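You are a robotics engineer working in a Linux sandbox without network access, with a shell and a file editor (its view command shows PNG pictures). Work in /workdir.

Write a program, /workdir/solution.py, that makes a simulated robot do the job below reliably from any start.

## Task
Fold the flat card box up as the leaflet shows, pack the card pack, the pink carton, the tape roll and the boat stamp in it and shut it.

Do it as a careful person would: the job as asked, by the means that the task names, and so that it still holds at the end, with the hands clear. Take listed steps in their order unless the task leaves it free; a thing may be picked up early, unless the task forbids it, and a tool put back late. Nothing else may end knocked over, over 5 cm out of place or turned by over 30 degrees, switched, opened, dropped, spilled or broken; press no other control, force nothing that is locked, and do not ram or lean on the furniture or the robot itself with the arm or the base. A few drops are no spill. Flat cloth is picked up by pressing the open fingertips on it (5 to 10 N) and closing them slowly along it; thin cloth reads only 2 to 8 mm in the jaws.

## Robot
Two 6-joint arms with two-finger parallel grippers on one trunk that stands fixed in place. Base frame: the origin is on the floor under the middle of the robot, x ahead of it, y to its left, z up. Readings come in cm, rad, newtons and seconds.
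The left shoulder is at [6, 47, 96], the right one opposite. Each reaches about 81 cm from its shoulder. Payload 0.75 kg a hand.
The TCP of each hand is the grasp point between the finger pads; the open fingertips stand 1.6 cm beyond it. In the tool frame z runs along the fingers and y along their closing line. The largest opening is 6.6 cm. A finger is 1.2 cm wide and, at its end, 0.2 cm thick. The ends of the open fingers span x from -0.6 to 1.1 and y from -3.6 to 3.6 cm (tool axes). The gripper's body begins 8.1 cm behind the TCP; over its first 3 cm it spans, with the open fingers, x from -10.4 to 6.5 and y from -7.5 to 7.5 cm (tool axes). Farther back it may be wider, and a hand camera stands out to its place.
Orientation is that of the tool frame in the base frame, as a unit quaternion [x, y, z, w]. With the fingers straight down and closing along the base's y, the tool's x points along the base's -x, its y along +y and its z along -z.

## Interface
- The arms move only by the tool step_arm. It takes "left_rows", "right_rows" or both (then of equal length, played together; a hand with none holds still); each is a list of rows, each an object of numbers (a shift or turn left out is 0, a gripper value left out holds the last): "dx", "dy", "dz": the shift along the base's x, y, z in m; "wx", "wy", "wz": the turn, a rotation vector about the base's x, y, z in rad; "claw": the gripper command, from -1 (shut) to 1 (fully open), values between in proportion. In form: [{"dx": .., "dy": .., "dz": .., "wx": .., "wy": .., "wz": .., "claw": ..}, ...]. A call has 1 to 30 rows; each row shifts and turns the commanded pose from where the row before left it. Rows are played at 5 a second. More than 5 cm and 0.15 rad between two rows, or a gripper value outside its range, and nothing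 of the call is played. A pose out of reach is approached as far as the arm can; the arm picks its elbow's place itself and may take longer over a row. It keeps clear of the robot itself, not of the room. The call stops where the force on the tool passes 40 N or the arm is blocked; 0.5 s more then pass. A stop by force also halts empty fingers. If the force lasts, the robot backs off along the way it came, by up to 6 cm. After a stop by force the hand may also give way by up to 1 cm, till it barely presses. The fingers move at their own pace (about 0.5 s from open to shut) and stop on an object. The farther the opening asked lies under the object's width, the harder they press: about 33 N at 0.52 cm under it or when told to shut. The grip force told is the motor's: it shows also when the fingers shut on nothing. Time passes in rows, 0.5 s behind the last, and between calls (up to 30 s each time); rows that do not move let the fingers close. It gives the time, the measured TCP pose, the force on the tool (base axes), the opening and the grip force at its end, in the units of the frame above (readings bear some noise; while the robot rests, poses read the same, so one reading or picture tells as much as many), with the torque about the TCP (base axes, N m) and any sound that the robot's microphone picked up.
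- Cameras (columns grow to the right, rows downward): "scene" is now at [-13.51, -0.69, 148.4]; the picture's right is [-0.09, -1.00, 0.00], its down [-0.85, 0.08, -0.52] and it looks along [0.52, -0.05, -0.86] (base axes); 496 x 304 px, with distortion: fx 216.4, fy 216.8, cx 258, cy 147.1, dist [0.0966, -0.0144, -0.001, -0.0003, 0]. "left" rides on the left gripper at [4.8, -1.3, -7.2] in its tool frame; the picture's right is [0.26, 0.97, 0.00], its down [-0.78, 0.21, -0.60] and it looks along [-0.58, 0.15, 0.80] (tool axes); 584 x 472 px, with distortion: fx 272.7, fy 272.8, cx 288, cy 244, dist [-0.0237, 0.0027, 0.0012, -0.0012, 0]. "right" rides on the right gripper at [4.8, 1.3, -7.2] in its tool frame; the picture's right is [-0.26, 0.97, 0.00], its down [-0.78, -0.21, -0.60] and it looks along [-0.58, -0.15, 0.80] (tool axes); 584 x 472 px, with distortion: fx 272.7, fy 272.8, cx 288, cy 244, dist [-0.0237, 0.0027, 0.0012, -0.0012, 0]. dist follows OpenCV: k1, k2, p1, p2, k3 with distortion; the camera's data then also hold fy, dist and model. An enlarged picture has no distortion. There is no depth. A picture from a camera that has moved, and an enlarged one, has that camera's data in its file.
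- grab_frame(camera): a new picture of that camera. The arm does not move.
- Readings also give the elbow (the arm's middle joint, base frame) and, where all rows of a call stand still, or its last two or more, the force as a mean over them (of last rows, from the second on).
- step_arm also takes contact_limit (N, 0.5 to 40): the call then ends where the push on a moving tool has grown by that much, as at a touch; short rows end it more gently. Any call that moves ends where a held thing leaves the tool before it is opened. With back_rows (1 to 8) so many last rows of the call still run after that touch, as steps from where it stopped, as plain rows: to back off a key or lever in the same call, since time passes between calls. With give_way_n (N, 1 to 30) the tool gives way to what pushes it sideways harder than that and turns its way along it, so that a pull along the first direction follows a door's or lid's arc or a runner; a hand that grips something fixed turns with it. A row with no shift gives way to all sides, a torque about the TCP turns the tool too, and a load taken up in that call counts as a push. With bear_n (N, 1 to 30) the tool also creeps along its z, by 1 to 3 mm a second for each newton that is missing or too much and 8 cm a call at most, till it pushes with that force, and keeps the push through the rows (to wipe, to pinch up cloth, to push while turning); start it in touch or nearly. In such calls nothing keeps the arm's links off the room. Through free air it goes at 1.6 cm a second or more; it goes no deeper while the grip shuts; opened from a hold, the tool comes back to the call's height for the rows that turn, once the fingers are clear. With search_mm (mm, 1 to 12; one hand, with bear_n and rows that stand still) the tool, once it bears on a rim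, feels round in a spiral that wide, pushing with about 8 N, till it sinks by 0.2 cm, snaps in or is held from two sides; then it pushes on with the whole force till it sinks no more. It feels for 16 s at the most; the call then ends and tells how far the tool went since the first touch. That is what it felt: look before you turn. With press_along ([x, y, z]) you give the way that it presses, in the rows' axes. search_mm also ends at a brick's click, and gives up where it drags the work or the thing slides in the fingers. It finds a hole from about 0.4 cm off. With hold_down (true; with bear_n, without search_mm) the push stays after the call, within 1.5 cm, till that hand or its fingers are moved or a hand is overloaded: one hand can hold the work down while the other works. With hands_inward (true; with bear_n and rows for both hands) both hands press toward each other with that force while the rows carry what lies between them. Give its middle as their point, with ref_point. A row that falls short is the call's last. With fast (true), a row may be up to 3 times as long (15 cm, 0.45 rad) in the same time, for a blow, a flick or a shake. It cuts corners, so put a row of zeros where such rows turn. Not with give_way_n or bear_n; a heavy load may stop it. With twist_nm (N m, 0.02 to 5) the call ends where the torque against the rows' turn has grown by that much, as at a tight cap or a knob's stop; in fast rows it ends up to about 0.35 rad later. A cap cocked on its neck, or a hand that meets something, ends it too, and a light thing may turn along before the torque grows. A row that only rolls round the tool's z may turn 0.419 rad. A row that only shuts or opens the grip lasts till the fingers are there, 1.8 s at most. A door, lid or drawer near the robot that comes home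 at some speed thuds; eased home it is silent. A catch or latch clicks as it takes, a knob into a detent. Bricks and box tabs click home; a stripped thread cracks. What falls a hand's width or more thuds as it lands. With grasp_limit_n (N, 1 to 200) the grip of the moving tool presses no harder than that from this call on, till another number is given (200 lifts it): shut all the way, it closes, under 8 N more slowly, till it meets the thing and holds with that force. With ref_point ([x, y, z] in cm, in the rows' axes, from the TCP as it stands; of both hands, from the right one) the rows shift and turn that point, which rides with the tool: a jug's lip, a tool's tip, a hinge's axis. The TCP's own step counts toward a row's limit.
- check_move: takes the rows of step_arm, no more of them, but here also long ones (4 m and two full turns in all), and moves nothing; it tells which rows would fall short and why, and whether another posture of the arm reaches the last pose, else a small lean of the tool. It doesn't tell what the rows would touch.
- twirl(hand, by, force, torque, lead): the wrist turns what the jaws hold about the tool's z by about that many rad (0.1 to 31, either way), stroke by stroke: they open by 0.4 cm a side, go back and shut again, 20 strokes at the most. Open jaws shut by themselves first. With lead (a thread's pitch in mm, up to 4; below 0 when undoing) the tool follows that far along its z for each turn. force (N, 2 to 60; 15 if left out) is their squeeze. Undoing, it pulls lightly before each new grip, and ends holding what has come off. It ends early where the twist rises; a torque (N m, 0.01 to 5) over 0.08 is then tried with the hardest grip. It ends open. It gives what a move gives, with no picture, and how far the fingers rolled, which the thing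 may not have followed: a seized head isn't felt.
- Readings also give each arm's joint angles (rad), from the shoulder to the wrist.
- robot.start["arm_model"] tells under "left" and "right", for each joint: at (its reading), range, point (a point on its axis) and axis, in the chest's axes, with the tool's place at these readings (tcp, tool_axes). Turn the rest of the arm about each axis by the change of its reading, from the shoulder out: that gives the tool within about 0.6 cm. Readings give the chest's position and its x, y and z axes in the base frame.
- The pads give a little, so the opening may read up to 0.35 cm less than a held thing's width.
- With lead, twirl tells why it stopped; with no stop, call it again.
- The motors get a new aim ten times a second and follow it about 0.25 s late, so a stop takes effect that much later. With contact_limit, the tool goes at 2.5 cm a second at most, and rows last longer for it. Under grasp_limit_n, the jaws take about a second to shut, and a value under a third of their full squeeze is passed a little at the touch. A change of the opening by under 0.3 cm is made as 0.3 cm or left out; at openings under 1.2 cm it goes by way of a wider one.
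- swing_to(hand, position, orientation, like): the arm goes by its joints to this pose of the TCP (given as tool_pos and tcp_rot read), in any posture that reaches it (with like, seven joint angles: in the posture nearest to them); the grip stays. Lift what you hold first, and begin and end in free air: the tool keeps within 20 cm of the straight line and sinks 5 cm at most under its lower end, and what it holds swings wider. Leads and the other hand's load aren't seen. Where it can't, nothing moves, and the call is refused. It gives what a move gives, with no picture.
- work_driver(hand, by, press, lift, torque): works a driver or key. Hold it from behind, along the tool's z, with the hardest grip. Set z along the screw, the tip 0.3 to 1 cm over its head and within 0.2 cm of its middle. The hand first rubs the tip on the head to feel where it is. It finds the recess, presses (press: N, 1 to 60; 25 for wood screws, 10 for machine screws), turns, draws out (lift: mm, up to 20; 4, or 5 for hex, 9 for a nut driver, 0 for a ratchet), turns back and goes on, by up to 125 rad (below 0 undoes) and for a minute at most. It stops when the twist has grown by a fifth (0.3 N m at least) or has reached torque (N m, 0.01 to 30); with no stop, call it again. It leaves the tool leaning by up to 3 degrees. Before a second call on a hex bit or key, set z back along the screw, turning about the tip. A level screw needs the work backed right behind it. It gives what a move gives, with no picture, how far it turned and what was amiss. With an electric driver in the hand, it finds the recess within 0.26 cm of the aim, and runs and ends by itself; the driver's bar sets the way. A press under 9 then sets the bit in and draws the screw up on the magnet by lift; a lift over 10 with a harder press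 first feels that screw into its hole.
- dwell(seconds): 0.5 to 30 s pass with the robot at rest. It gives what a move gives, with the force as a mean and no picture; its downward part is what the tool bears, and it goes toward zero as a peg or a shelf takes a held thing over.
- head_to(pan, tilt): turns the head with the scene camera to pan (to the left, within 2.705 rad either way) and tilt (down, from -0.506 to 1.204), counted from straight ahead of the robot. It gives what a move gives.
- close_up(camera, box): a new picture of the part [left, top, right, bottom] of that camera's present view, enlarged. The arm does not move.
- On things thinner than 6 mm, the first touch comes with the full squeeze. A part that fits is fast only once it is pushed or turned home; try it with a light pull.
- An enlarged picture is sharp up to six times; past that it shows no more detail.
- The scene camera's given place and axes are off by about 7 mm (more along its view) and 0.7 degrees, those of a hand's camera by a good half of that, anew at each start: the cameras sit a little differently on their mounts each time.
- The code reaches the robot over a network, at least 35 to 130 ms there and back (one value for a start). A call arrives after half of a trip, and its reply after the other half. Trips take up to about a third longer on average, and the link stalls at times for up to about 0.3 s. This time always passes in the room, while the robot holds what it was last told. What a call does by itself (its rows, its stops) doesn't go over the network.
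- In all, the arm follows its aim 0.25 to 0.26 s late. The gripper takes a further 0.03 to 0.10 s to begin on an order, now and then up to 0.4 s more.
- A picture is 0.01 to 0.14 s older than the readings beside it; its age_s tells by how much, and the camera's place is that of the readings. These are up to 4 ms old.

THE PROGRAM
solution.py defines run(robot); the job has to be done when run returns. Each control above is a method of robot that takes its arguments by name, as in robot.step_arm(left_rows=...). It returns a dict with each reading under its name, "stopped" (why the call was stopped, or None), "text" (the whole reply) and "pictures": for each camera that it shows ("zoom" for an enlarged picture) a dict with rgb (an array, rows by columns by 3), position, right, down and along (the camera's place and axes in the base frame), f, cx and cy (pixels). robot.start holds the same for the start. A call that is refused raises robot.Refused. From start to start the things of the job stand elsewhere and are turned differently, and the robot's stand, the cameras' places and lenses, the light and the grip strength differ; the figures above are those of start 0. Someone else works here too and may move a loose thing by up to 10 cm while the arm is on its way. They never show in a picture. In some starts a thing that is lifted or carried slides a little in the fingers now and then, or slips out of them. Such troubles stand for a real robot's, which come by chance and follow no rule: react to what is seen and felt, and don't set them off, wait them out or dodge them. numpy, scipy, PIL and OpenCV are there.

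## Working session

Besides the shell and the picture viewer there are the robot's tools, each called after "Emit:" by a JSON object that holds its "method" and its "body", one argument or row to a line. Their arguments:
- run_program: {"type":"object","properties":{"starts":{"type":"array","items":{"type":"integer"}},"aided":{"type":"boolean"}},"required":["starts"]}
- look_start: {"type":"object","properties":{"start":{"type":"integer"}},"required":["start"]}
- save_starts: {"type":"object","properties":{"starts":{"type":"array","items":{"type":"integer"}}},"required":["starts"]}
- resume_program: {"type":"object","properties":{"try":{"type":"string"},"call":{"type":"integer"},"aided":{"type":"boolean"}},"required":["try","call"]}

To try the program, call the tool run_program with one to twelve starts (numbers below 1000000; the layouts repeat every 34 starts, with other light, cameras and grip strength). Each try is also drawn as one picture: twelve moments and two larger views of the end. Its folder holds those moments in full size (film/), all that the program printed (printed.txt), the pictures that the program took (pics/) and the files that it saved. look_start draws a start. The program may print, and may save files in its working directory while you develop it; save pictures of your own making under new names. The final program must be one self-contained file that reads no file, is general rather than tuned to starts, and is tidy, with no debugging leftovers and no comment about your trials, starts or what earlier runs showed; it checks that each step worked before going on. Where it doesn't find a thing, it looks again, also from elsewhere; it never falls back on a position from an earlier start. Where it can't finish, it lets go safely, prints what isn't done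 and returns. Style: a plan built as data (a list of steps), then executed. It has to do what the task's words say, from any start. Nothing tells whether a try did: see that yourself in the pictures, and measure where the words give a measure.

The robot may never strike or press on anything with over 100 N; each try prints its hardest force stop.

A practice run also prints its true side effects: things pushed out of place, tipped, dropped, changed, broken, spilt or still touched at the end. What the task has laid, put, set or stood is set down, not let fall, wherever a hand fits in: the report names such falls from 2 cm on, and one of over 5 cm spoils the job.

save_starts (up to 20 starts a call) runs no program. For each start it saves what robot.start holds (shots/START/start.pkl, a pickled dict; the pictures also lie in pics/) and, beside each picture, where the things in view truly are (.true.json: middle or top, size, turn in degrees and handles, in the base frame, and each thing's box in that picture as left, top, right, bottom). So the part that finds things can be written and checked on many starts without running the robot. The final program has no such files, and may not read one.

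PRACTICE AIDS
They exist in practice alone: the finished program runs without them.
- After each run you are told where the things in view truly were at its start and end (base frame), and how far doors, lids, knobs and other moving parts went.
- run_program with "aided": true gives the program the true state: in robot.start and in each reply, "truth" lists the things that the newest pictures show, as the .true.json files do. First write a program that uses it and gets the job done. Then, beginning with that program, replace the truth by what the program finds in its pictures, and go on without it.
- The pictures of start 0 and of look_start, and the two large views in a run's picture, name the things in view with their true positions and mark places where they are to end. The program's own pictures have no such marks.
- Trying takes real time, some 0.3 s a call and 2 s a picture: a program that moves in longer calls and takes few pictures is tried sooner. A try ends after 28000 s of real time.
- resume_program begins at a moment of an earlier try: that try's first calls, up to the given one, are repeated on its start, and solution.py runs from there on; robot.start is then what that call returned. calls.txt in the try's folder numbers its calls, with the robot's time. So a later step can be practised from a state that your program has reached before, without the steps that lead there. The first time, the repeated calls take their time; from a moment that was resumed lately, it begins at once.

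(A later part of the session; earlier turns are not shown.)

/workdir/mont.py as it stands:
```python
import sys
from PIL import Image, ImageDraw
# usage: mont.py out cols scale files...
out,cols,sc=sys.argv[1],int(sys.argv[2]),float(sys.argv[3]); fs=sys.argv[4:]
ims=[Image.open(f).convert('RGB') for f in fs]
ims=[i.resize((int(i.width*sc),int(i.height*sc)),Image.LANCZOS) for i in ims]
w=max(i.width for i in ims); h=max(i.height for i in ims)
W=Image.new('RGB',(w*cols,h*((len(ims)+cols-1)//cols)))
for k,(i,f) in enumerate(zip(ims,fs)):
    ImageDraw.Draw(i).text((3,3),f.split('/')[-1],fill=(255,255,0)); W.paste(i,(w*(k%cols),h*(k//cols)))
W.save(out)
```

```bash
cd /workdir; cat dev/core.py
```

```text
import cv2
import numpy as np
from scipy.spatial.transform import Rotation

UP = np.array([0.0, 0.0, 1.0])
TABLE = 74.0                # height of the table top
DECK_X, DECK_Z = 17.5, 82.5  # front edge and top of the robot's own deck
TIP = 1.6                   # the fingertips stand this far beyond the TCP
OPEN = 6.6


class Trouble(Exception):
    """A step could not be done as planned."""


def unit(v):
    v = np.asarray(v, float)
    return v / np.linalg.norm(v)


def turn(vector):
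    return cv2.Rodrigues(np.asarray(vector, float))[0]


def rotvec(R):
    return Rotation.from_matrix(R).as_rotvec()


def about(axis, degrees):
    return turn(unit(axis) * np.radians(degrees))


def cross(a, b):
    return np.array([a[1] * b[2] - a[2] * b[1], a[2] * b[0] - a[0] * b[2], a[0] * b[1] - a[1] * b[0]])


def frame(z, y):
    """Tool axes with the fingers along z and the closing line as near to y as may be."""
    z = unit(z)
    y = unit(np.asarray(y, float) - z * np.dot(y, z))
    return np.stack([cross(y, z), y, z], 1)


class Arm:
    """Closed-form kinematics, elbow up and wrist bent one way only.

    Joints: heading, upper arm's elevation, elbow bend, forearm roll, wrist bend, tool roll.
    """
    LOW = np.array([-3.0, 0.165, 0.12, -3.0, 0.2, -3.0])
    HIGH = np.array([3.0, 2.9, 2.85, 3.0, 2.15, 3.0])
    STIFFNESS = np.array([250, 250, 280, 150, 200, 150])    # N m per rad

    def __init__(self, model, chest):
        points = np.array(model["point"], float)
        self.shoulder = points[1] + chest
        self.upper = np.linalg.norm(points[3] - points[1])
        self.fore = np.linalg.norm(points[5] - points[3])
        self.hand = np.linalg.norm(np.array(model["tcp"]) - points[5])

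    @staticmethod
    def axes(heading, elevation):
        c, s, ce, se = np.cos(heading), np.sin(heading), np.cos(elevation), np.sin(elevation)
        return np.array([[ce * c, ce * s, se], [-s, c, 0], [-se * c, -se * s, ce]])

    def joints(self, p, R):
        z, a, b = R[:, 2], self.upper, self.fore
        w = p - z * self.hand - self.shoulder
        d, heading, slope = np.linalg.norm(w), np.arctan2(w[1], w[0]), np.arctan2(w[2], np.hypot(w[0], w[1]))
        up = np.arccos(np.clip((a * a + d * d - b * b) / (2 * a * d), -1, 1))
        down = np.arccos(np.clip((b * b + d * d - a * a) / (2 * b * d), -1, 1))
        f, s, n = self.axes(heading, slope - down)
        roll = np.arctan2(z @ s, -z @ n)
        pin = s * np.cos(roll) + n * np.sin(roll)
        return np.array([heading, slope + up, up + down, roll, np.arccos(np.clip(z @ f, -1, 1)),
                         np.arctan2(cross(pin, R[:, 1]) @ z, pin @ R[:, 1])])

    def links(self, q):
        """Elbow, wrist, TCP and tool axes."""
        elbow = self.shoulder + self.upper * self.axes(q[0], q[1])[0]
        f, s, n = self.axes(q[0], q[1] - q[2])
        z = np.cos(q[4]) * f + np.sin(q[4]) * (s * np.sin(q[3]) - n * np.cos(q[3]))
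        pin = s * np.cos(q[3]) + n * np.sin(q[3])
        y = pin * np.cos(q[5]) + cross(z, pin) * np.sin(q[5])
        wrist = elbow + self.fore * f
        return elbow, wrist, wrist + self.hand * z, np.stack([cross(y, z), y, z], 1)

    def pose(self, q):
        return self.links(q)[2:]

    def give(self, q, force):
        """How far (cm) the command has to lie beyond the fingertips for them to push with this force (N)."""
        def tips(q):
            p, R = self.pose(q)
            return p + TIP * R[:, 2]
        J = np.array([(tips(q + d) - tips(q)) / 0.1 for d in np.eye(6) * 1e-3]).T
        return 100 * J @ (J.T @ force / self.STIFFNESS)

    def slack(self, q):
        return min((q - self.LOW).min(), (self.HIGH - q).min())

    def balls(self, q, width):
        """Spheres (x, y, z, radius) round the gripper and forearm; the first two are the fingertips."""
        elbow, wrist, p, R = self.links(q)
        half = width / 2
        tool = np.array([(0, s * (half + y), z, r) for y, z, r in
                         ((0.3, 0.8, 0.6), (0.7, -1.2, 1.0), (1.2, -3.6, 1.6), (1.1, -6.3, 1.8)) for s in (-1, 1)]
                        + [(-0.3, y, -9.4, 2.3) for y in (-5.6, -2.8, 0, 2.8, 5.6)]
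                        + [(-5, 0, -11, 2.2), (-8.3, 0, -10.6, 2.9), (5, 0, -8.3, 1.9), (6, 0, -11, 2.3),
                           (0, 0, -13, 3), (0, 0, -17, 3)])
        tool[:, :3] = p + tool[:, :3] @ R.T
        return np.vstack([tool] + [np.r_[wrist + (elbow - wrist) * t, 3.5] for t in np.linspace(0, 1, 6)])


def between(way, step, swing):
    """Poses along straight legs through the waypoints (position, axes, opening)."""
    for (p, R, w), (goal, G, w1) in zip(way, way[1:]):
        shift, spin = goal - p, rotvec(G @ R.T)
        n = int(max(1, np.ceil(np.linalg.norm(shift) / step), np.ceil(np.linalg.norm(spin) / swing)))
        for t in np.arange(1, n + 1) / n:
            yield p + shift * t, turn(spin * t) @ R, w + (w1 - w) * t


class Hand:
    """One arm with its gripper. Commands lead the wanted pose by the joints' friction and sag."""

    def __init__(self, bot, side, model):
        self.bot, self.side = bot, side
        self.arm = Arm(model, np.array(bot.last["chest position"], float))
        self.sag = np.radians([0, 0.9, -0.5, 0, 0, 0])
        self.band = np.radians([0.2, 0.65, 0.35, 0.2, 0.25, 0.3])
        self.doubt = np.array([np.diag(np.radians([2.0, band]) ** 2) for band in (0.1, 0.25, 0.15, 0.1, 0.1, 0.1)])
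        self.restart()
        self.learnt_at = self.q

    def restart(self):
        self.command, self.aim, self.play = self.pose, (*self.pose, self.opening), np.zeros(6)
        self.doubt[:, 0, 0] += np.radians(2.0) ** 2

    @property
    def pose(self):
        last = self.bot.last
        return np.array(last[self.side + "_tool_pos"], float), Rotation.from_quat(last[self.side + "_tcp_rot"]).as_matrix()

    @property
    def q(self):
        return self.arm.joints(*self.pose)

    @property
    def balls(self):
        return self.arm.balls(self.q, self.opening)

    @property
    def opening(self):
        return self.bot.last[self.side + "_gripper_width"]

    @property
    def grip(self):
        return self.bot.last[self.side + "_finger_force"]

    @property
    def force(self):
        return np.array(self.bot.last[self.side + "_force"], float)

    def play_rows(self, poses, free, **options):
        q, (c, C), play, rows = self.arm.joints(*self.aim[:2]), self.command, self.play, []
        for p, R, width in poses:
            goal = self.arm.joints(p, R)
            if self.arm.slack(goal) < -0.03 or np.abs(goal - q).max() > 1.0:
                raise Trouble(f"the {self.side} arm can't get to {np.round(p)}")
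            play, q = np.clip(play + (goal - q) / 0.002, -1, 1), goal
            a, A = self.arm.pose(q + self.band * play + self.sag)
            d = np.r_[(a - c) / 100, rotvec(A @ C.T)]
            n = int(np.ceil(max(np.linalg.norm(d[:3]) / 0.049, np.linalg.norm(d[3:]) / 0.147, 1e-6)))
            row = dict(zip(("dx", "dy", "dz", "wx", "wy", "wz"), map(float, d / n)))
            rows += [dict(row, claw=float(np.clip(2 * width / OPEN - 1, -1, 1)))] * n
            c, C = a, A
        for i in range(0, len(rows), 30):
            stopped = self.bot.call("step_arm", **{self.side + "_rows": rows[i:i + 30]}, **options)["stopped"]
            if stopped:
                self.restart()
                return stopped
        self.command, self.aim, self.play = (c, C), (p, R, width), play
        if free:
            self.learn()
        return None

    def learn(self):
        """Update sag and friction band of each joint from where a move through free air has ended."""
        q = self.q
        self.doubt[:, 0, 0] += np.radians(0.05 + 1.0 * np.abs(q - self.learnt_at).max()) ** 2
        h = np.c_[np.ones(6), self.play]
        gain = np.einsum("jab,jb->ja", self.doubt, h)
        gain /= (gain * h).sum(1, keepdims=True) + np.radians(0.12) ** 2
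        miss = self.arm.joints(*self.command) - q - self.sag - self.band * self.play
        self.band = np.clip(self.band + gain[:, 1] * miss, 0, np.radians(1.3))
        self.sag = self.arm.joints(*self.command) - q - self.band * self.play
        self.doubt -= np.einsum("ja,jb,jbc->jac", gain, h, self.doubt)
        self.aim, self.learnt_at = (*self.pose, self.aim[2]), q

    def move(self, way, step=3.0, swing=0.11, free=False, **options):
        """Straight legs through the waypoints; returns why it was stopped, if it was."""
        return self.play_rows(between([self.aim] + list(way), step, swing), free, **options)

    def sweep(self, goal):
        """Poses from the present aim to the goal with all joints moving evenly."""
        q0, q1 = self.arm.joints(*self.aim[:2]), self.arm.joints(*goal[:2])
        n = int(max(2, np.abs(q1 - q0) @ [1, 0.7, 0.7, 0.7, 0.7, 0.7] / 0.13, abs(q1[0] - q0[0]) / 0.07))
        return [(*self.arm.pose(q0 + (q1 - q0) * t), goal[2]) for t in np.arange(1, n + 1) / n]


class Bot:
    def __init__(self, robot, models):
        self.robot, self.last = robot, robot.start
        self.left, self.right = (Hand(self, side, models[side]) for side in ("left", "right"))

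    def other(self, hand):
        return self.left if hand is self.right else self.right

    def call(self, name, **arguments):
        reply = getattr(self.robot, name)(**arguments)
        if "left_tool_pos" in reply:
            self.last = reply
        return reply
```

```bash
cd /workdir; cat dev/box.py dev/plan.py dev/dbg.py
```

```text
# ---------------------------------------------------------------- the card box

CARD = 0.28                 # thickness of the card
HALF_U, HALF_V, WALL = 8.65, 6.66, 4.32


def oblong(u0, u1, v0, v1):
    return [(u0, v0), (u1, v0), (u1, v1), (u0, v1)]


def blank():
    """Panels of the flat blank: parent, a point of the crease, outward direction and outline.

    u runs along the front wall to the right, v from the front wall to the lid.
    """
    tab = [(-8.0, -15.85), (-6.35, -15.85), (-6.35, -16.15), (-2.9, -16.15), (-2.9, -15.85)]
    panels = {
        "floor": (None, (0, 0), (0, 0), oblong(-HALF_U, HALF_U, -HALF_V, HALF_V)),
        "front wall": ("floor", (0, -HALF_V), (0, -1), oblong(-8.75, 8.75, -10.96, -HALF_V)),
        "wall top": ("front wall", (0, -10.96), (0, -1), oblong(-8.3, 8.3, -11.64, -10.96)),
        "inner wall": ("wall top", (0, -11.64), (0, -1),
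                       [(-8.3, -11.64)] + tab + [(-u, v) for u, v in tab[::-1]] + [(8.3, -11.64)]),
        "back wall": ("floor", (0, HALF_V), (0, 1), oblong(-HALF_U, HALF_U, HALF_V, 10.98)),
        "lid": ("back wall", (0, 10.98), (0, 1), oblong(-8.21, 8.21, 10.98, 23.25)),
        "lid flap": ("lid", (0, 23.25), (0, 1), [(-7.75, 23.25), (7.75, 23.25), (6.55, 26.7), (-6.55, 26.7)]),
    }
    right = {
        "side": ("floor", (HALF_U, 0), (1, 0), oblong(HALF_U, 12.98, -6.31, 6.31)),
        "front ear": ("side", (10.85, -6.31), (0, -1),
                      [(8.93, -6.31), (8.93, -12), (11.8, -12), (12.78, -10), (12.78, -6.31)]),
        "back ear": ("side", (10.85, 6.31), (0, 1),
                     [(8.93, 6.31), (12.78, 6.31), (12.78, 9.4), (11.8, 11.35), (8.93, 11.35)]),
        "lid wing": ("lid", (8.21, 17.1), (1, 0), [(8.21, 11.6), (8.9, 11.8), (9.6, 12.3), (10.3, 13.05), (11.0, 14.2),
                                                   (11.7, 15.5), (11.7, 21.3), (8.21, 22.6)]),
    }
    for hand, sign in (("right", 1), ("left", -1)):
        for name, (parent, crease, out, outline) in right.items():
            panels[f"{hand} {name}"] = (f"{hand} side" if parent == "side" else parent, (sign * crease[0], crease[1]),
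                                        (sign * out[0], out[1]), [(sign * u, v) for u, v in outline][::sign])
    return {name: (parent, np.r_[crease, 0.0], np.r_[out, 0.0], np.c_[outline, np.zeros(len(outline))])
            for name, (parent, crease, out, outline) in panels.items()}


PANELS = blank()
CREASES = [name for name in PANELS if name != "floor"]


def spread(outline, step):
    """Points over a panel and along its rim."""
    low, high = outline.min(0), outline.max(0)
    grid = [(u, v) for u in np.arange(low[0] + step / 2, high[0], step) for v in np.arange(low[1] + step / 2, high[1], step)]
    inner = [(u, v, 0) for u, v in grid if cv2.pointPolygonTest(outline[:, :2].astype(np.float32), (u, v), False) > 0]
    rim = [a + (b - a) * t for a, b in zip(outline, np.roll(outline, -1, 0))
           for t in np.arange(0, 1, step / max(step, np.linalg.norm(b - a)))]
    return np.array(inner + rim)


DOTS = {name: spread(panel[3], 1.5) for name, panel in PANELS.items()}


class Box:
    """Where the floor's middle is, how its axes lie, and the angle of each crease in degrees."""

    def __init__(self, middle, axes, angles=None):
        self.middle, self.axes = np.array(middle, float), np.array(axes, float)
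        self.angles = dict(dict.fromkeys(CREASES, 0.0), **(angles or {}))

    @property
    def yaw(self):
        return np.degrees(np.arctan2(self.axes[1, 0], self.axes[0, 0]))

    def folded(self, angles):
        return Box(self.middle, self.axes, dict(self.angles, **angles))

    def place(self, name):
        """Rotation and shift that take a panel's points from the flat blank to the room."""
        parent, crease, out, _ = PANELS[name]
        if parent is None:
            return self.axes, self.middle
        R, t = self.place(parent)
        F = about(cross(out, UP), self.angles[name])
        return R @ F, t + R @ (crease - F @ crease)

    def point(self, name, u, v, w=0.0):
        R, t = self.place(name)
        return R @ (u, v, w) + t

    def hinge(self, name):
        """The crease's middle, the way the panel would point unfolded, and the way it folds to."""
        parent, crease, out, _ = PANELS[name]
        R, t = self.place(parent)
        return R @ crease + t, R @ out, R[:, 2]

    def dots(self, names=PANELS):
        return np.vstack([DOTS[name] @ R.T + t for name in names for R, t in [self.place(name)]])


# ---------------------------------------------------------------- choosing and reaching poses

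FINGERS = 8                 # the first spheres of an arm are those of its fingers
ALONG, INWARD = unit([1, -1, 0]), unit([1, 1, 0])


def leaning(closing, lean=(0, 0, 0)):
    """Tool axes: fingers down, then the wrist leant along `lean`, whose length is in degrees."""
    R, degrees = frame(-UP, closing), np.linalg.norm(lean)
    return about(cross(UP, lean), degrees) @ R if degrees > 1e-6 else R


def at(point, R, width=0.0, finger=0):
    """The pose that has the fingertips' middle, or with finger = 1 or -1 that fingertip, at the point."""
    return point - R @ (0, finger * width / 2, TIP), R, width


def shifted(pose, shift):
    return pose[0] + shift, pose[1], pose[2]


def gap_to_dots(balls, dots):
    return np.sqrt(((balls[:, None, :3] - dots) ** 2).sum(2)).min(1) - balls[:, 3]


def crowding(balls, others):
    gaps = np.sqrt(((balls[:, None, :3] - others[:, :3]) ** 2).sum(2)) - balls[:, 3:] - others[:, 3]
    return max(0.0, 1 - (gaps.min() - 1.0) / 3.0)


def strain(hand, pose, dots=None, fingers=False):
    """How cramped a pose is (0 is free, 1 touches the room, the box or a joint's end), and the arm's spheres."""
    bot = hand.bot
    q = hand.arm.joints(*pose[:2])
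    balls = hand.arm.balls(q, pose[2])
    x, z, r = balls[:, 0], balls[:, 2], balls[:, 3]
    body = slice(0 if fingers else FINGERS, None)
    beside = np.maximum(0, bot.table_edge - balls[:, :3] @ INWARD)
    gaps = [(hand.arm.slack(q), 0.3),
            ((np.hypot(np.maximum(0, x - DECK_X), np.maximum(0, z - DECK_Z)) - r).min() - 1.0, 2.5),
            ((np.hypot(beside, np.maximum(0, z - TABLE)) - r)[body].min() - 0.3, 1.5),
            (gap_to_dots(balls[body], bot.things).min() - 0.5, 2.0)]
    if dots is not None:
        gaps.append((gap_to_dots(balls[body], dots).min(), 1.5))
    hand.why = int(np.argmax([1 - gap / wanted for gap, wanted in gaps]))
    return max(max(0.0, 1 - gap / wanted) for gap, wanted in gaps), balls


def rate(hand, make, settings, dots=None):
    """The workable settings of a stroke, best first: (cost, setting, spheres swept).

    `settings` holds pairs of an extra cost and the arguments with which `make` gives the stroke's poses.
    """
    rated, why = [], [0] * 6
    for extra, setting in settings:
        worst, swept, q0 = 0.0, [], None
        for pose in make(*setting):
            q = hand.arm.joints(*pose[:2])
            cramped, balls = strain(hand, pose, dots)
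            worst, q0 = max(worst, cramped, 0 if q0 is None else np.abs(q - q0).max() - 1.2), q
            swept.append(balls)
            if worst >= 1:
                why[hand.why if cramped >= 1 else 5] += 1
                break
        else:
            rated.append((extra + worst ** 2, setting, np.vstack(swept)))
    if not rated: log('   none fits', hand.side, why)
    return sorted(rated, key=lambda r: r[0])


def best_pair(firsts, seconds, what):
    """The settings for two hands that cost least together and keep the hands apart."""
    best, least = None, np.inf
    for a in firsts:
        for b in seconds:
            if a[0] + b[0] >= least:
                break
            crowded = crowding(a[2], b[2])
            if crowded < 1 and a[0] + b[0] + crowded ** 2 < least:
                best, least, parts = (a[1], b[1]), a[0] + b[0] + crowded ** 2, (a[0], b[0], crowded)
    if best is None:
        raise Trouble(f"there is no room to {what}")
    log('   chose', what, np.array(parts), best)
    return best


def choose(hand, make, settings, dots, what):
    """The best setting of a stroke while the other hand stays where it is."""
    return best_pair(rate(hand, make, settings, dots), [(0, None, hand.bot.other(hand).balls)], what)[0]


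def travel(hand, goal, dots=None):
    """Through free air to the goal, by the shortest of a few routes that keeps clear."""
    arm, width = hand.arm, goal[2]
    q0, q1 = arm.joints(*hand.aim[:2]), arm.joints(*goal[:2])

    def raised(q, by):
        return q + by * np.array([0, 1, -0.3, 0, 0, 0])

    def drawn_in(q):
        return np.r_[q[0], 1.7, 2.0, 0, 1.25, (q0[5] + q1[5]) / 2]

    routes = [[]] + [[raised(q0, by), raised(q1, by)] for by in (0.1, 0.2, 0.35)]
    routes += [[raised(q0, by), drawn_in(q0), drawn_in(q1), raised(q1, by)] for by in (0.1, 0.3)]
    if abs(q1[0] - q0[0]) > 0.9:
        routes = routes[-2:]
    best, least = None, np.inf
    others = hand.bot.other(hand).balls

    def cramped(pose):
        own, balls = strain(hand, pose, dots, fingers=True)
        return max(own, crowding(balls, others))

    floor = max(0.3, *(cramped((*arm.pose(q), width)) for q in (q0, q1)))
    for route in routes:
        stops, poses = [q0] + route + [q1], []
        for a, b in zip(stops, stops[1:]):
            n = int(max(1, np.abs(b - a) @ [1, 0.7, 0.7, 0.7, 0.7, 0.7] / 0.13, abs(b[0] - a[0]) / 0.07))
            poses += [(*arm.pose(a + (b - a) * t), width) for t in np.arange(1, n + 1) / n]
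        worst = max(map(cramped, poses))
        if worst < least:
            best, least = poses, worst
        if worst <= floor + 0.1:
            break
    if least > max(1.0, floor + 0.1):
        raise Trouble(f"the {hand.side} hand finds no free way")
    if hand.play_rows(best, True):
        raise Trouble(f"the {hand.side} hand met something on its way")
import pickle
np.set_printoptions(precision=2, suppress=True, linewidth=200)
LOG=open('log.txt','w'); DATA=[]; TRUTH={}
def log(*a): print(*a,file=LOG,flush=True)
_call=Bot.call
def note(r):
    for t in r.get('truth') or []: TRUTH[t['name'].replace('flat card box ','')]=t
def call(self,name,**k):
    r=_call(self,name,**k); note(r); self.n=getattr(self,'n',0)+1
    if r.get('stopped'): log('STOP',r['stopped'][:110])
    return r
Bot.call=call
def rec(b,tag='',**more):
    r={k:v for k,v in b.last.items() if k not in('pictures','text','arm_model','truth')}
    r.update(tag=tag,truth=dict(TRUTH),n=b.n,**more)
    for h in (b.left,b.right): r[h.side]=dict(command=h.command,aim=h.aim,play=h.play,sag=h.sag)
    DATA.append(r)
def dump(): pickle.dump(DATA,open('data.pkl','wb'))
def tbox():
    t=TRUTH['flat card box']; return np.array(t['centre'][:2]+[74.0]),about(UP,t['yaw'])
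def angles(): return {k:t['now'] for k,t in TRUTH.items() if 'now' in t and abs(t['now'])>1.5}
def proj(c,P):
    q=np.asarray(P,float)-c['position']; z=q@c['along']
    return np.stack([c['f']*(q@c['right'])/z+c['cx'],c['f']*(q@c['down'])/z+c['cy']],-1)
def aim(b,P):
    d=np.asarray(P)-np.array([-13,0,148.4])
    b.call('head_to',pan=float(np.arctan2(d[1],d[0]+8)),tilt=float(np.arctan2(-d[2],np.hypot(d[0],d[1]))))
    b.cam=b.call('grab_frame',camera='scene')['pictures']['scene']
def snap(b,P,w=83):
    c=proj(b.cam,P); h=w*304/496
    return b.call('close_up',camera='scene',box=[int(x) for x in (c[0]-w/2,c[1]-h/2,c[0]+w/2,c[1]+h/2)])['pictures']['zoom']
MODEL={"left": {"point": [[6.0, 47.0, -4.81], [6.0, 47.0, 0.0], [6.0, 47.0, 0.0], [18.39, 34.64, 25.08], [32.44, 20.62, 22.64], [39.47, 13.61, 21.42], [39.38, 13.74, 10.95]], "tcp": [39.31, 13.86, 1.45]}, "right": {"point": [[6.0, -47.0, -4.8], [6.0, -47.0, 0.0], [6.0, -47.0, 0.0], [4.34, -45.46, 30.5], [18.59, -58.69, 25.8], [25.71, -65.31, 23.46], [25.54, -65.18, 12.98]], "tcp": [25.38, -65.07, 3.49]}}
def begin(robot):
    b=Bot(robot,MODEL); note(robot.start); b.n=0
    for h in (b.left,b.right): h.command=h.arm.pose(h.q+np.radians([0,0.9,-0.5,0,0,0]))
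    return b
def transit(h,goal):
    q0,q1=h.arm.joints(*h.aim[:2]),h.arm.joints(*goal[:2])
    if abs(q1[0]-q0[0])>0.6:
        for a in (q0[0],q1[0]): h.play_rows(h.sweep((*h.arm.pose(np.r_[a,1.75,2.15,0,1.2,(q0[5]+q1[5])/2]),goal[2])),False)
    return h.play_rows(h.sweep(goal),True)
def tips(h,o,B):
    p,R=h.pose; return [B.T@(p+R@[0,s*h.opening/2,TIP]-o) for s in (1,-1)]
def rep(b,h,t):
    o,B=tbox(); T=TRUTH['flat card box']
    log(t,*tips(h,o,B),'w',h.opening,h.grip,np.round(B.T@h.force),angles(),T['centre'],T['yaw'],T['tilt'])
_pr=Hand.play_rows
def pr(self,*a,**k):
    s=_pr(self,*a,**k); rec(self.bot,'',hand=self.side,stop=s); return s
Hand.play_rows=pr
def st(p): return np.array([(p[0]+p[1]-20)/2**.5,(p[0]-p[1])/2**.5])
```

```bash
cd /workdir; cat dev/x.py dev/e14.py
```

```text
Z=np.zeros(3); DOWN=[0,0,-1]
def run(robot):
    try: go(robot)
    except Trouble as e: log('TROUBLE',e)
    finally: dump()
def fromst(s,t): return np.array([10+(s+t)/2**.5,10+(s-t)/2**.5,74.14])
def setup(robot):
    b=begin(robot); b.table_edge=20/2**.5
    g=[(57+a,-9+c,z) for a in range(-12,13,2) for c in range(-12,13,2) for z in (75,76.7) if np.hypot(a,c)<(12 if z==75 else 9.5)]
    l=[np.array([43,52,74])+np.array([27,-32,0])*t+np.array([0.38,0.32,0.87])*z for t in np.linspace(0,1,20) for z in range(0,30,2)]
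    b.things=np.array(g+l,float); return b
def see(b,fresh=True):
    if fresh: b.call('grab_frame',camera='scene')
    t=TRUTH['flat card box']; B=about(UP,t['yaw'])
    if t['tilt']>2:
        U=np.array(TRUTH['back wall']['axis']); V=np.array(TRUTH['left side']['axis']); U=unit(U); V=unit(V-U*(U@V)); B=np.stack([U,V,cross(U,V)],1)
    return Box(t['centre'],B,{k:v['now'] for k,v in TRUTH.items() if k in CREASES})
def rows_of(poses):
    return [dict(zip(("dx","dy","dz","wx","wy","wz"),map(float,np.r_[(p1-p)/100,rotvec(R1@R.T)])),claw=float(np.clip(2*w1/OPEN-1,-1,1))) for (p,R,w),(p1,R1,w1) in zip(poses,poses[1:])]
def shifts(S): return [dict(zip(('dx','dy','dz'),map(float,np.asarray(s)/100))) for s in S]
def raw(h,S,**k):
    r=h.bot.call('step_arm',**{h.side+'_rows':shifts(S)},**k); h.restart(); return r
def natural(h,P,spin=0,extra=Z):
    d=h.arm.shoulder-P; d[2]=0; r=np.linalg.norm(d); d=d/r
    return leaning(about(UP,spin)@cross(d,UP),d*np.clip((r-55)*2.6,0,45)+extra)
def descend(h,pose,dots=None,up=6):
    travel(h,shifted(pose,UP*up),dots); h.move([shifted(pose,UP*2.5)],free=True); h.move([shifted(pose,UP*1)],1,free=True)
def rise(h,by=7,w=None):
    p,R=h.pose; h.move([(p+UP*by,R,h.aim[2] if w is None else w)],free=True)
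def drag(b,goal,yaw,pts={'left':(-2,16),'right':(4,0)}):
    for k in range(4):
        X=see(b); o,y0=X.middle,X.yaw; log('drag',st(o),y0)
        if np.linalg.norm(o-goal)<1.2 and abs(y0-yaw)<4: break
        rows={}
        for h in (b.left,b.right):
            uv=pts[h.side]; n=14
            path=[o+(goal-o)*t+about(UP,y0+(yaw-y0)*t)[:,:2]@uv+UP*.14 for t in np.linspace(0,1,n+1)]
            if k==0:
                spin=0 if h is b.left else 120
                h.spin=spin
            way=[at(P,natural(h,P,h.spin)) for P in path]
            if k==0: descend(h,way[0])
            rows[h.side+'_rows']=rows_of(way)
        if k==0: b.call('step_arm',left_rows=shifts([Z]*8),right_rows=shifts([Z]*8),bear_n=6,press_along=DOWN)
        b.call('step_arm',**rows,bear_n=6,press_along=DOWN)
        for h in (b.left,b.right): h.restart(); rep(b,h,h.side)
    for h in (b.left,b.right): rise(h)
def park(h):
    p=np.array([30,42,100.]) if h.side=='left' else np.array([34,-30,100.])
    travel(h,(p,natural(h,p),6.6))
def jaw(c,E,N,th,s,w,skew,flip,off=0):
    """hand along the panel at angle th, tips s from the crease point c"""
    A=cross(E,N); Q=about(A,th-90); R=Q@about(E,skew)@frame(-N,E*flip)
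    return at(c+Q@(N*s+E*off),R,w)
def settle(h,pose,tol=0.2):
    for k in range(4):
        h.move([pose],1,free=True); e=np.linalg.norm(h.pose[0]-pose[0])
        if e<tol: break
    log('   settled',k,round(e,2),np.degrees(h.band))
def heading(a): return np.array([np.cos(np.radians(a)),np.sin(np.radians(a)),0])
def holder(X,panel):
    def make(u,v,tilt,toward,spin): return [at(X.point(panel,u,v,CARD/2),leaning(heading(spin),heading(toward)*tilt))]
    return make
def holder_settings(spots):
    leans=[(0,0)]+[(t,a) for t in (15,30) for a in range(0,360,45)]
    return [(cost+t/150,(u,v,t,a,spin)) for cost,u,v in spots for t,a in leans for spin in range(0,360,45)]
def press(h,N,**k):
    d=unit(h.arm.give(h.q,-UP)); return raw(h,[Z]*10,bear_n=N,press_along=[float(x) for x in d],**k)
def hold(h,pose,X,N=20):
    descend(h,pose,X.dots()); press(h,N,hold_down=True); rep(h.bot,h,'hold')
def letgo(h,by=8):
    p,R=h.pose; h.move([(p-R[:,2]*by*.5+UP*by*.5,R,0)],free=True)
def pusher(X,name,v,length,start,end=172,grab=1.4,w=4):
    c,E,N=X.hinge(name); A=cross(E,N); c=c+X.axes[:,1]*v
    def make(lean0,lean1,skew,flip):
        def pose(th,back=0):
            lean=np.interp(th,[45,110],[lean0,lean1]); R=about(A,-lean)@about(E,skew)@frame(-N,E*flip); Q=about(A,th); down=about(A,-lean)@-N
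            P=c+Q@(E*length-N*CARD/2)+down*grab if th<90-lean else c+Q@(E*(length-grab)-N*CARD/2)
            return at(P+E*back,R,w,flip)
        return [pose(start,2.5)]+[pose(t) for t in np.linspace(start,end,int((end-start)/12)+2)]
    return make
def push_side(b,h,name,v,spots,under=False):
    X=see(b); g=b.other(h); th=X.angles[name]; start=-8 if under else th-10
    leans=[(0,45),(0.1,38)] if under else [(0,25),(.02,35),(.05,15)]
    S=[(c+abs(sk)/100+abs(l1-20)/200,(l0,l1,sk,fl)) for c,l0 in leans for l1 in (10,25,40) for sk in range(-30,31,10) for fl in (1,-1)]
    others=[n for n in PANELS if not n.startswith(name.split()[0])]
    ps,hs=best_pair(rate(h,pusher(X,name,v,4.33,start),S,X.dots(others)),rate(g,holder(X,'floor'),holder_settings(spots),X.dots()),'push '+name)
    way=pusher(X,name,v,4.33,start)(*ps); travel(h,shifted(way[0],UP*7),X.dots())
    hold(g,holder(X,'floor')(*hs)[0],X); X=see(b); way=pusher(X,name,v,4.33,start)(*ps)
    h.move([shifted(way[0],UP*2)],free=True); settle(h,way[0]); n=len(way)
    for a,z in ((1,n//3),(n//3,2*n//3),(2*n//3,n)):
        h.move(way[a:z],0.7); rep(b,h,'push')
    press(h,22); rep(b,h,'press'); snap(b,X.middle,160)
    p,R=h.pose; c,E,N=X.hinge(name)
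    h.move([(p+UP*3,R,4),(p+UP*5+E*3,R,4),(p+UP*9+E*3,R,4)],free=True); rep(b,h,'free')
def sides(b):
    L,H=b.left,b.right; X=see(b); aim(b,X.middle-[5,5,0])
    drag(b,fromst(5.5,19),-55)
    push_side(b,H,'right side',-5.2,[(0,-3,4),(0.02,-6,4),(.02,-1,5)],True); letgo(L); park(L); log('calls',b.n)
    X=see(b); c,E,N=X.hinge('right side'); th=X.angles['right side']; V=X.axes[:,1]; c=c+V*1.5
    Y=Box(fromst(13,21),about(UP,-45),X.angles); c2,E2,_=Y.hinge('right side'); c2=c2+Y.axes[:,1]*1.5
    def make(sk,fl): return [jaw(c,E,N,th,6,4,sk,fl),jaw(c,E,N,th,1.4,4,sk,fl),jaw(c2,E2,N,th,1.4,0,sk,fl),jaw(c2,E2,N,th-30,1.4,0,sk,fl)]
    way=make(*choose(H,make,[(abs(sk)/100,(sk,fl)) for sk in range(-30,31,5) for fl in (1,-1)],None,'carry'))
    travel(H,shifted(way[0],UP*2),X.dots()); settle(H,way[0]); H.move([way[1]]+[(*way[1][:2],0)]*4,1); rep(b,H,'grasp')
    H.move(way[2:3],1); rep(b,H,'moved'); H.move(way[3:],1,0.06); rep(b,H,'tilt')
    X=see(b); snap(b,X.middle,160); c,E,N=X.hinge('left side'); tilt=np.degrees(np.arcsin(E[2])); log('tilt',tilt,b.n)
    E=unit(E*[1,1,0]); N=UP; V=X.axes[:,1]; c=c+V*2; c2=c+UP*(74.14-c[2])+E*2; e=tilt+32
    def make(sk,fl): return [jaw(c,E,N,e,6,6.6,sk,fl,1.4),jaw(c,E,N,e,1.2,0,sk,fl)]+[jaw(c2,E,N,t,1.2,0,sk,fl) for t in (80,90,115,130)]
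    sk,fl=best_pair(rate(L,make,[(abs(sk)/100,(sk,fl)) for sk in range(-30,31,5) for fl in (1,-1)]),[(0,None,np.array([[0,0,0,0]]))],'scoop')[0]
    def pose(c,th,s,w,off=0): return jaw(c,E,N,th,s,w,sk,fl,off)
    travel(L,pose(c,e,8,6.6,1.4),X.dots()); settle(L,pose(c,e,6,6.6,1.4))
    L.move([pose(c,e,1.4,6.6,1.4)],1); rep(b,L,'in')
    L.move([pose(c,e,1.2,2,0.3),pose(c,e,1.2,0),pose(c,e,1.2,0),pose(c,e,1.2,0)],0.4); rep(b,L,'shut')
    p,R=H.pose; H.move([(p,R,3.5)]*2+[(p-R[:,2]*6+UP*1,R,3.5)],free=True); rep(b,H,'out'); park(H)
    L.move([pose(c+(c2-c)*t,e+(80-e)*t,1.2,0) for t in (.3,.6,1)],1); c=c2; rep(b,L,'down')
    L.move([pose(c,t,1.1,0) for t in np.linspace(80,130,6)]); rep(b,L,'top')
    L.move([pose(c,t,1.2,0) for t in np.linspace(130,70,6)]); L.move([pose(c,70,1.2,3)]*2+[pose(c,70,7,3)],free=True); rep(b,L,'out')
    X=see(b); snap(b,X.middle,160); log('calls',b.n)
    push_side(b,L,'left side',1,[(0,4,-4),(.02,5,0)]); log('calls',b.n)
def go(robot):
    sides(setup(robot))
```

View /workdir/start0/pics/000_scene.png

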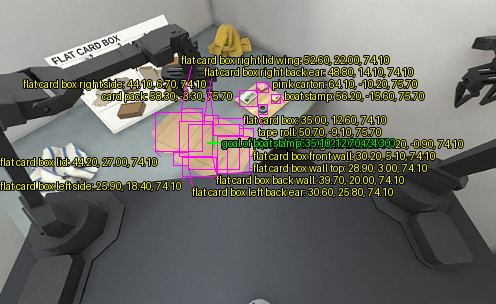

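```bash
cd /workdir; ls pics tmp runs runs/030_start1 runs/030_start1/* | head -150; cat dev/e15.py; cat runs/030_start1/log.txt
```

```text
runs/030_start1/calls.txt
runs/030_start1/data.pkl
runs/030_start1/film.png
runs/030_start1/log.txt
runs/030_start1/printed.txt
runs/030_start1/solution.py

pics:

runs:
003_start0
004_start0
005_start0
006_start0
007_start0
008_start0
009_start0
010_start0
011_start0
012_start0
013_start0
014_start0
015_start0
016_start0
017_start1
018_start1
019_start1
020_start1
020_start2
020_start4
021_start7
022_start1
023_start1
024_start1
024_start7
025_start1
025_start7
026_start1
027_start1
028_start1
029_start1
030_start1

runs/030_start1:
calls.txt
data.pkl
film
film.png
log.txt
pics
printed.txt
solution.py

runs/030_start1/film:
00_0s.png
01_1s.png
02_2s.png
03_13s.png
04_21s.png
05_25s.png
06_34s.png
07_40s.png
08_48s.png
09_60s.png
10_67s.png
11_67s.png

runs/030_start1/pics:
000_left.json
000_left.png
000_right.json
000_right.png
000_scene.json
000_scene.png
001_scene.json
001_scene.png
003_scene.json
003_scene.png
004_scene.json
004_scene.png
016_scene.json
016_scene.png
018_scene.json
018_scene.png
021_scene.json
021_scene.png
029_scene.json
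029_scene.png
041_zoom.json
041_zoom.png
047_scene.json
047_scene.png

tmp:
a.png
an1.py
an2.py
b.png
geo.py
k.py
m0.png
m1.png
m2.png
r.py
def go(robot):
    b=begin(robot); L,H=b.left,b.right
    transit(L,(np.array([32,42,100.]),L.pose[1],6.6))
    for nm,cl in (('block+x',[0,1,0]),('cam+x',[0,-1,0]),('rail',[1,0,0])):
        R=frame(-UP,cl)
        for y in (-5,):
            transit(H,(np.array([38,y,92.]),R,0))
            for z in (76,80,84,88):
                p,_=H.pose
                r=robot.check_move(right_rows=shifts([np.array([34,y,z])-p]+[[-1,0,0]]*24)); log(nm,y,z,r['text'][:330].replace('\n',' '))
    transit(H,(np.array([32,-5,92.]),frame(-UP,[0,-1,0]),6.6)); b.call('grab_frame',camera='right')
    transit(H,(np.array([32,-5,92.]),frame(-UP,[0,1,0]),6.6)); b.call('grab_frame',camera='right')
    transit(H,(np.array([34,-15,82.]),tilted([0,1,0],[20,0,0]),6.6)); b.call('grab_frame',camera='right')
drag [20.58 18.17] -44.0
left [-1.92 15.01  0.18] [-1.92 15.01  0.18] w 0.0 19.0 [-7.  2.  8.] {} [29.6, 1.6, 74.1] -52.0 0
right [ 3.85 -1.11  0.22] [ 3.85 -1.11  0.22] w 0.0 19.1 [-2. 11. 10.] {} [29.6, 1.6, 74.1] -52.0 0
drag [ 7.92 19.8 ] -52.0
left [-1.95 14.86  0.18] [-1.95 14.86  0.18] w 0.0 18.6 [-3.  4.  8.] {} [27.9, 0.3, 74.1] -54.0 0
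right [ 3.9  -1.42  0.22] [ 3.9  -1.42  0.22] w 0.0 18.9 [-2. 11. 10.] {} [27.9, 0.3, 74.1] -54.0 0
drag [ 5.8  19.52] -54.0
   chose push right side [0.03 0.02 0.  ] ((45, 25, 0, -1), (-6, 4, 0, 0, 135))
hold [-6.84  4.07  0.18] [-6.84  4.07  0.18] w 0.0 18.6 [ 2.  0. 27.] {} [27.5, 0.2, 74.1] -54.0 0
STOP stopped in row 1 (right hand): the force on the tool passed its limit at 48 N (the readings are from after the
   settled 3 0.46 [0.19 0.74 0.36 0.03 0.28 0.36]
push [ 9.66 -4.88  3.54] [12.63 -5.36  0.76] w 4.09 1.2 [ 3.  6. -8.] {'right front ear': -1.6, 'right side': 3.3} [28.0, 0.7, 74.3] -50.0 1
push [ 8.37 -3.6   3.8 ] [12.2  -4.31  2.07] w 4.26 5.6 [12. -4. -5.] {'left side': 7.8, 'right side': 17.7, 'back wall': 2.2} [27.9, 0.8, 75.3] -50.0 8
push [ 7.46 -2.84  2.03] [11.23 -2.75  0.44] w 4.09 1.0 [ 6. -8.  6.] {'left side': 2.4, 'right side': 42.5} [25.9, 3.5, 74.5] -59.0 2
press [ 7.67 -2.74  2.09] [11.29 -2.67  0.46] w 3.97 0.0 [ 8. -6. 31.] {'left side': 2.6, 'right side': 40.4} [25.9, 3.6, 74.6] -59.0 3
free [10.79 -1.67  9.27] [14.52 -1.82  7.75] w 4.03 0.0 [-1.  0. -7.] {'right side': 24.5} [26.0, 3.6, 74.2] -59.0 0
calls 37
   none fits right [0, 0, 26, 0, 0, 0]
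TROUBLE there is no room to carry
```

```bash
cd /workdir; ls runs/003_start0/pics runs/004_start0/pics | head -60; cat shots/1/pics/000_scene.true.json | head -120
```

```text
runs/003_start0/pics:
000_left.json
000_left.png
000_right.json
000_right.png
000_scene.json
000_scene.png
003_scene.json
003_scene.png
005_scene.json
005_scene.png
006_zoom.json
006_zoom.png
008_zoom.json
008_zoom.png
009_zoom.json
009_zoom.png

runs/004_start0/pics:
000_left.json
000_left.png
000_right.json
000_right.png
000_scene.json
000_scene.png
003_zoom.json
003_zoom.png
004_zoom.json
004_zoom.png
005_zoom.json
005_zoom.png
008_left.json
008_left.png
010_left.json
010_left.png
{"time_s": 0.0, "things": [{"name": "flat card box", "centre": [37.4, 11.7, 74.1], "size": [17.3, 13.3, 0.3], "yaw": -44.0, "tilt": 0, "foot_top_z": [74.0, 74.3], "box": [242, 109, 287, 145]}, {"name": "card pack", "centre": [59.2, -4.0, 75.7], "size": [7.0, 5.0, 1.6], "yaw": -43.0, "tilt": 0, "foot_top_z": [74.9, 76.5], "box": [296, 89, 314, 104]}, {"name": "flat card box inside", "top": [37.5, 11.8, 74.3], "size": [14.6, 9.6], "yaw": -44.0}, {"name": "pink carton", "centre": [65.4, -10.5, 75.7], "size": [4.0, 4.0, 1.6], "yaw": -54.0, "tilt": 0, "foot_top_z": [74.9, 76.5], "box": [313, 85, 325, 95]}, {"name": "tape roll", "centre": [52.0, -10.2, 75.7], "size": [4.0, 4.0, 1.6], "yaw": 133.0, "tilt": 0, "foot_top_z": [74.9, 76.5], "box": [310, 105, 320, 114]}, {"name": "boat stamp", "centre": [57.8, -16.4, 75.7], "size": [3.6, 2.8, 1.7], "yaw": -37.0, "tilt": 0, "foot_top_z": [74.9, 76.6], "box": [325, 98, 331, 107]}, {"name": "flat card box right front ear", "centre": [38.8, -2.3, 74.1], "handles": [[37.1, -3.5, 74.1]], "moves": "turns", "axis": [-0.72, 0.7, 0.0], "pivot": [40.8, -0.4, 74.1], "now": -0.0, "shut_open":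 [90.0, 0.0], "box": [288, 123, 300, 136]}, {"name": "flat card box left front ear", "centre": [23.4, 12.8, 74.1], "handles": [[22.6, 10.7, 74.1]], "moves": "turns", "axis": [-0.72, 0.7, 0.0], "pivot": [25.2, 14.8, 74.1], "now": -0.0, "shut_open": [90.0, 0.0], "box": [248, 145, 261, 154]}, {"name": "flat card box front wall", "centre": [31.3, 5.4, 74.1], "moves": "turns", "axis": [-0.72, 0.7, 0.0], "pivot": [32.8, 7.0, 74.1], "now": -0.0, "shut_open": [90.0, 0.0], "box": [256, 128, 292, 153]}, {"name": "flat card box wall top", "centre": [29.5, 3.6, 74.1], "moves": "turns", "axis": [-0.72, 0.7, 0.0], "pivot": [29.8, 3.9, 74.1], "now": -0.0, "shut_open": [90.0, 0.0], "box": [262, 135, 293, 153]}, {"name": "flat card box inner wall", "centre": [27.8, 1.9, 74.1], "handles": [[26.9, 0.9, 74.1]], "moves": "turns", "axis": [-0.72, 0.7, 0.0], "pivot": [29.3, 3.4, 74.1], "now": 0.0, "shut_open": [90.0, 0.0], "box": [262, 136, 298, 157]}, {"name": "flat card box left side", "centre": [29.7, 19.3, 74.1], "moves": "turns", "axis": [0.7, 0.72, 0.0], "pivot": [31.2, 17.8, 74.1], "now": 0.0, "shut_open": [90.0, 0.0], "box": [234, 124, 256, 149]}, {"name": "flat card box left back ear", "centre": [35.8, 25.5, 74.1], "handles": [[37.7, 26.2, 74.1]], "moves": "turns", "axis": [0.72, -0.7, 0.0], "pivot": [34.0, 23.8, 74.1], "now": 0.0, "shut_open": [90.0, 0.0], "box": [231, 117, 241, 128]}, {"name": "flat card box right side", "centre": [45.2, 4.2, 74.1], "moves": "turns", "axis": [-0.7, -0.72, 0.0], "pivot": [43.6, 5.7, 74.1], "now": 0.0, "shut_open": [90.0, 0.0], "box": [272, 106, 294, 128]}, {"name": "flat card box back wall", "centre": [43.6, 18.0, 74.1], "moves": "turns", "axis": [0.72, -0.7, 0.0], "pivot": [42.1, 16.5, 74.1], "now": -0.0, "shut_open": [90.0, 0.0], "box": [237, 103,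 271, 124]}, {"name": "goods board", "centre": [58.0, -10.0, 74.4], "size": [17.0, 19.0, 0.9], "yaw": -47.0, "tilt": 0, "foot_top_z": [74.0, 74.9], "box": [291, 83, 342, 122]}]}
```

View /workdir/runs/030_start1/film.png

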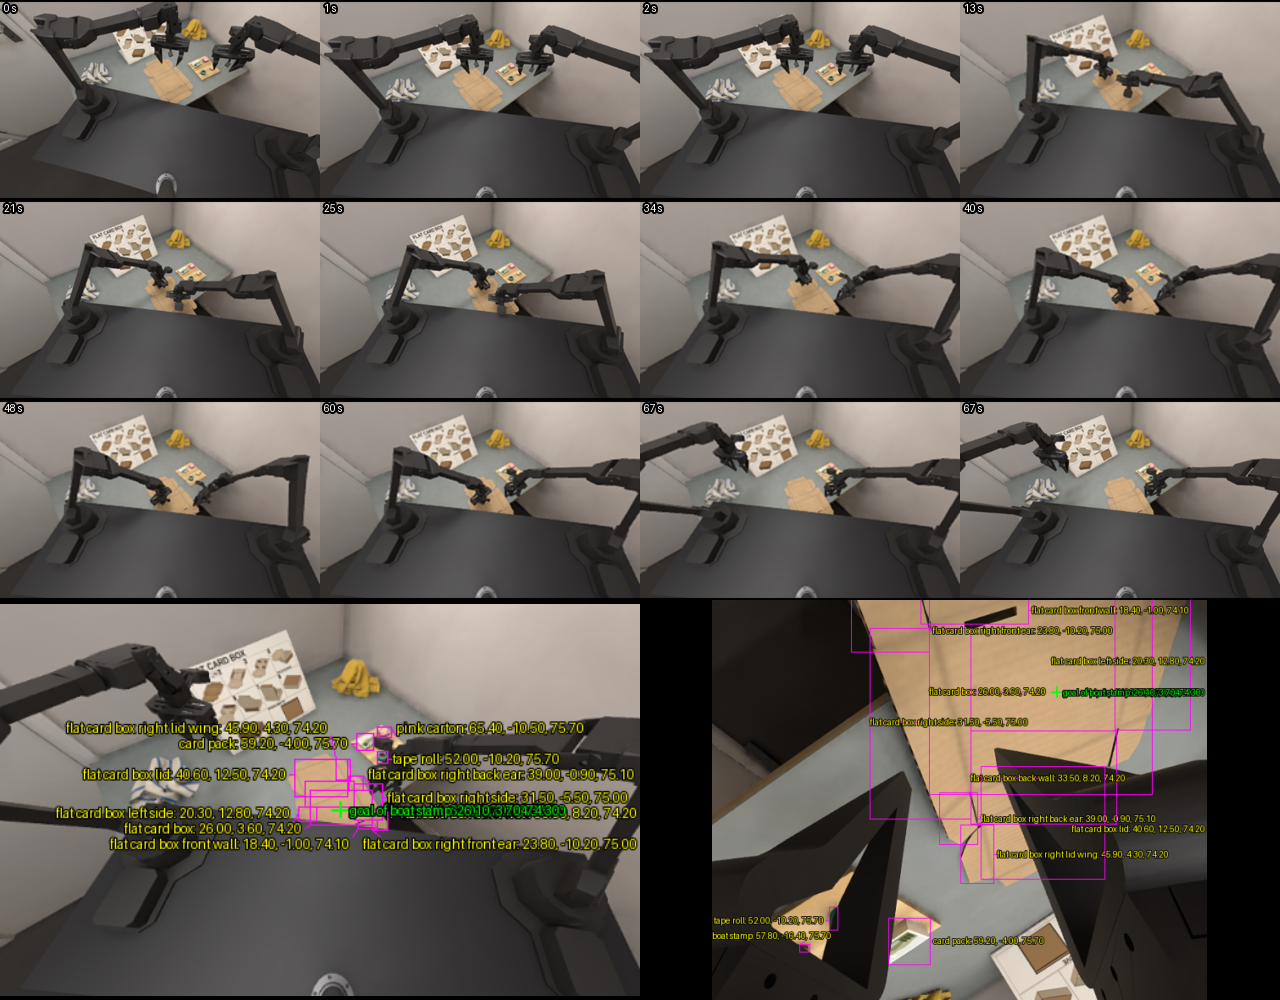

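```bash
cd /workdir; python3 mont.py tmp/a.png 2 1.3 runs/003_start0/pics/006_zoom.png runs/003_start0/pics/008_zoom.png runs/003_start0/pics/009_zoom.png runs/004_start0/pics/003_zoom.png runs/004_start0/pics/004_zoom.png runs/004_start0/pics/005_zoom.png
```

```text
(no output)
```

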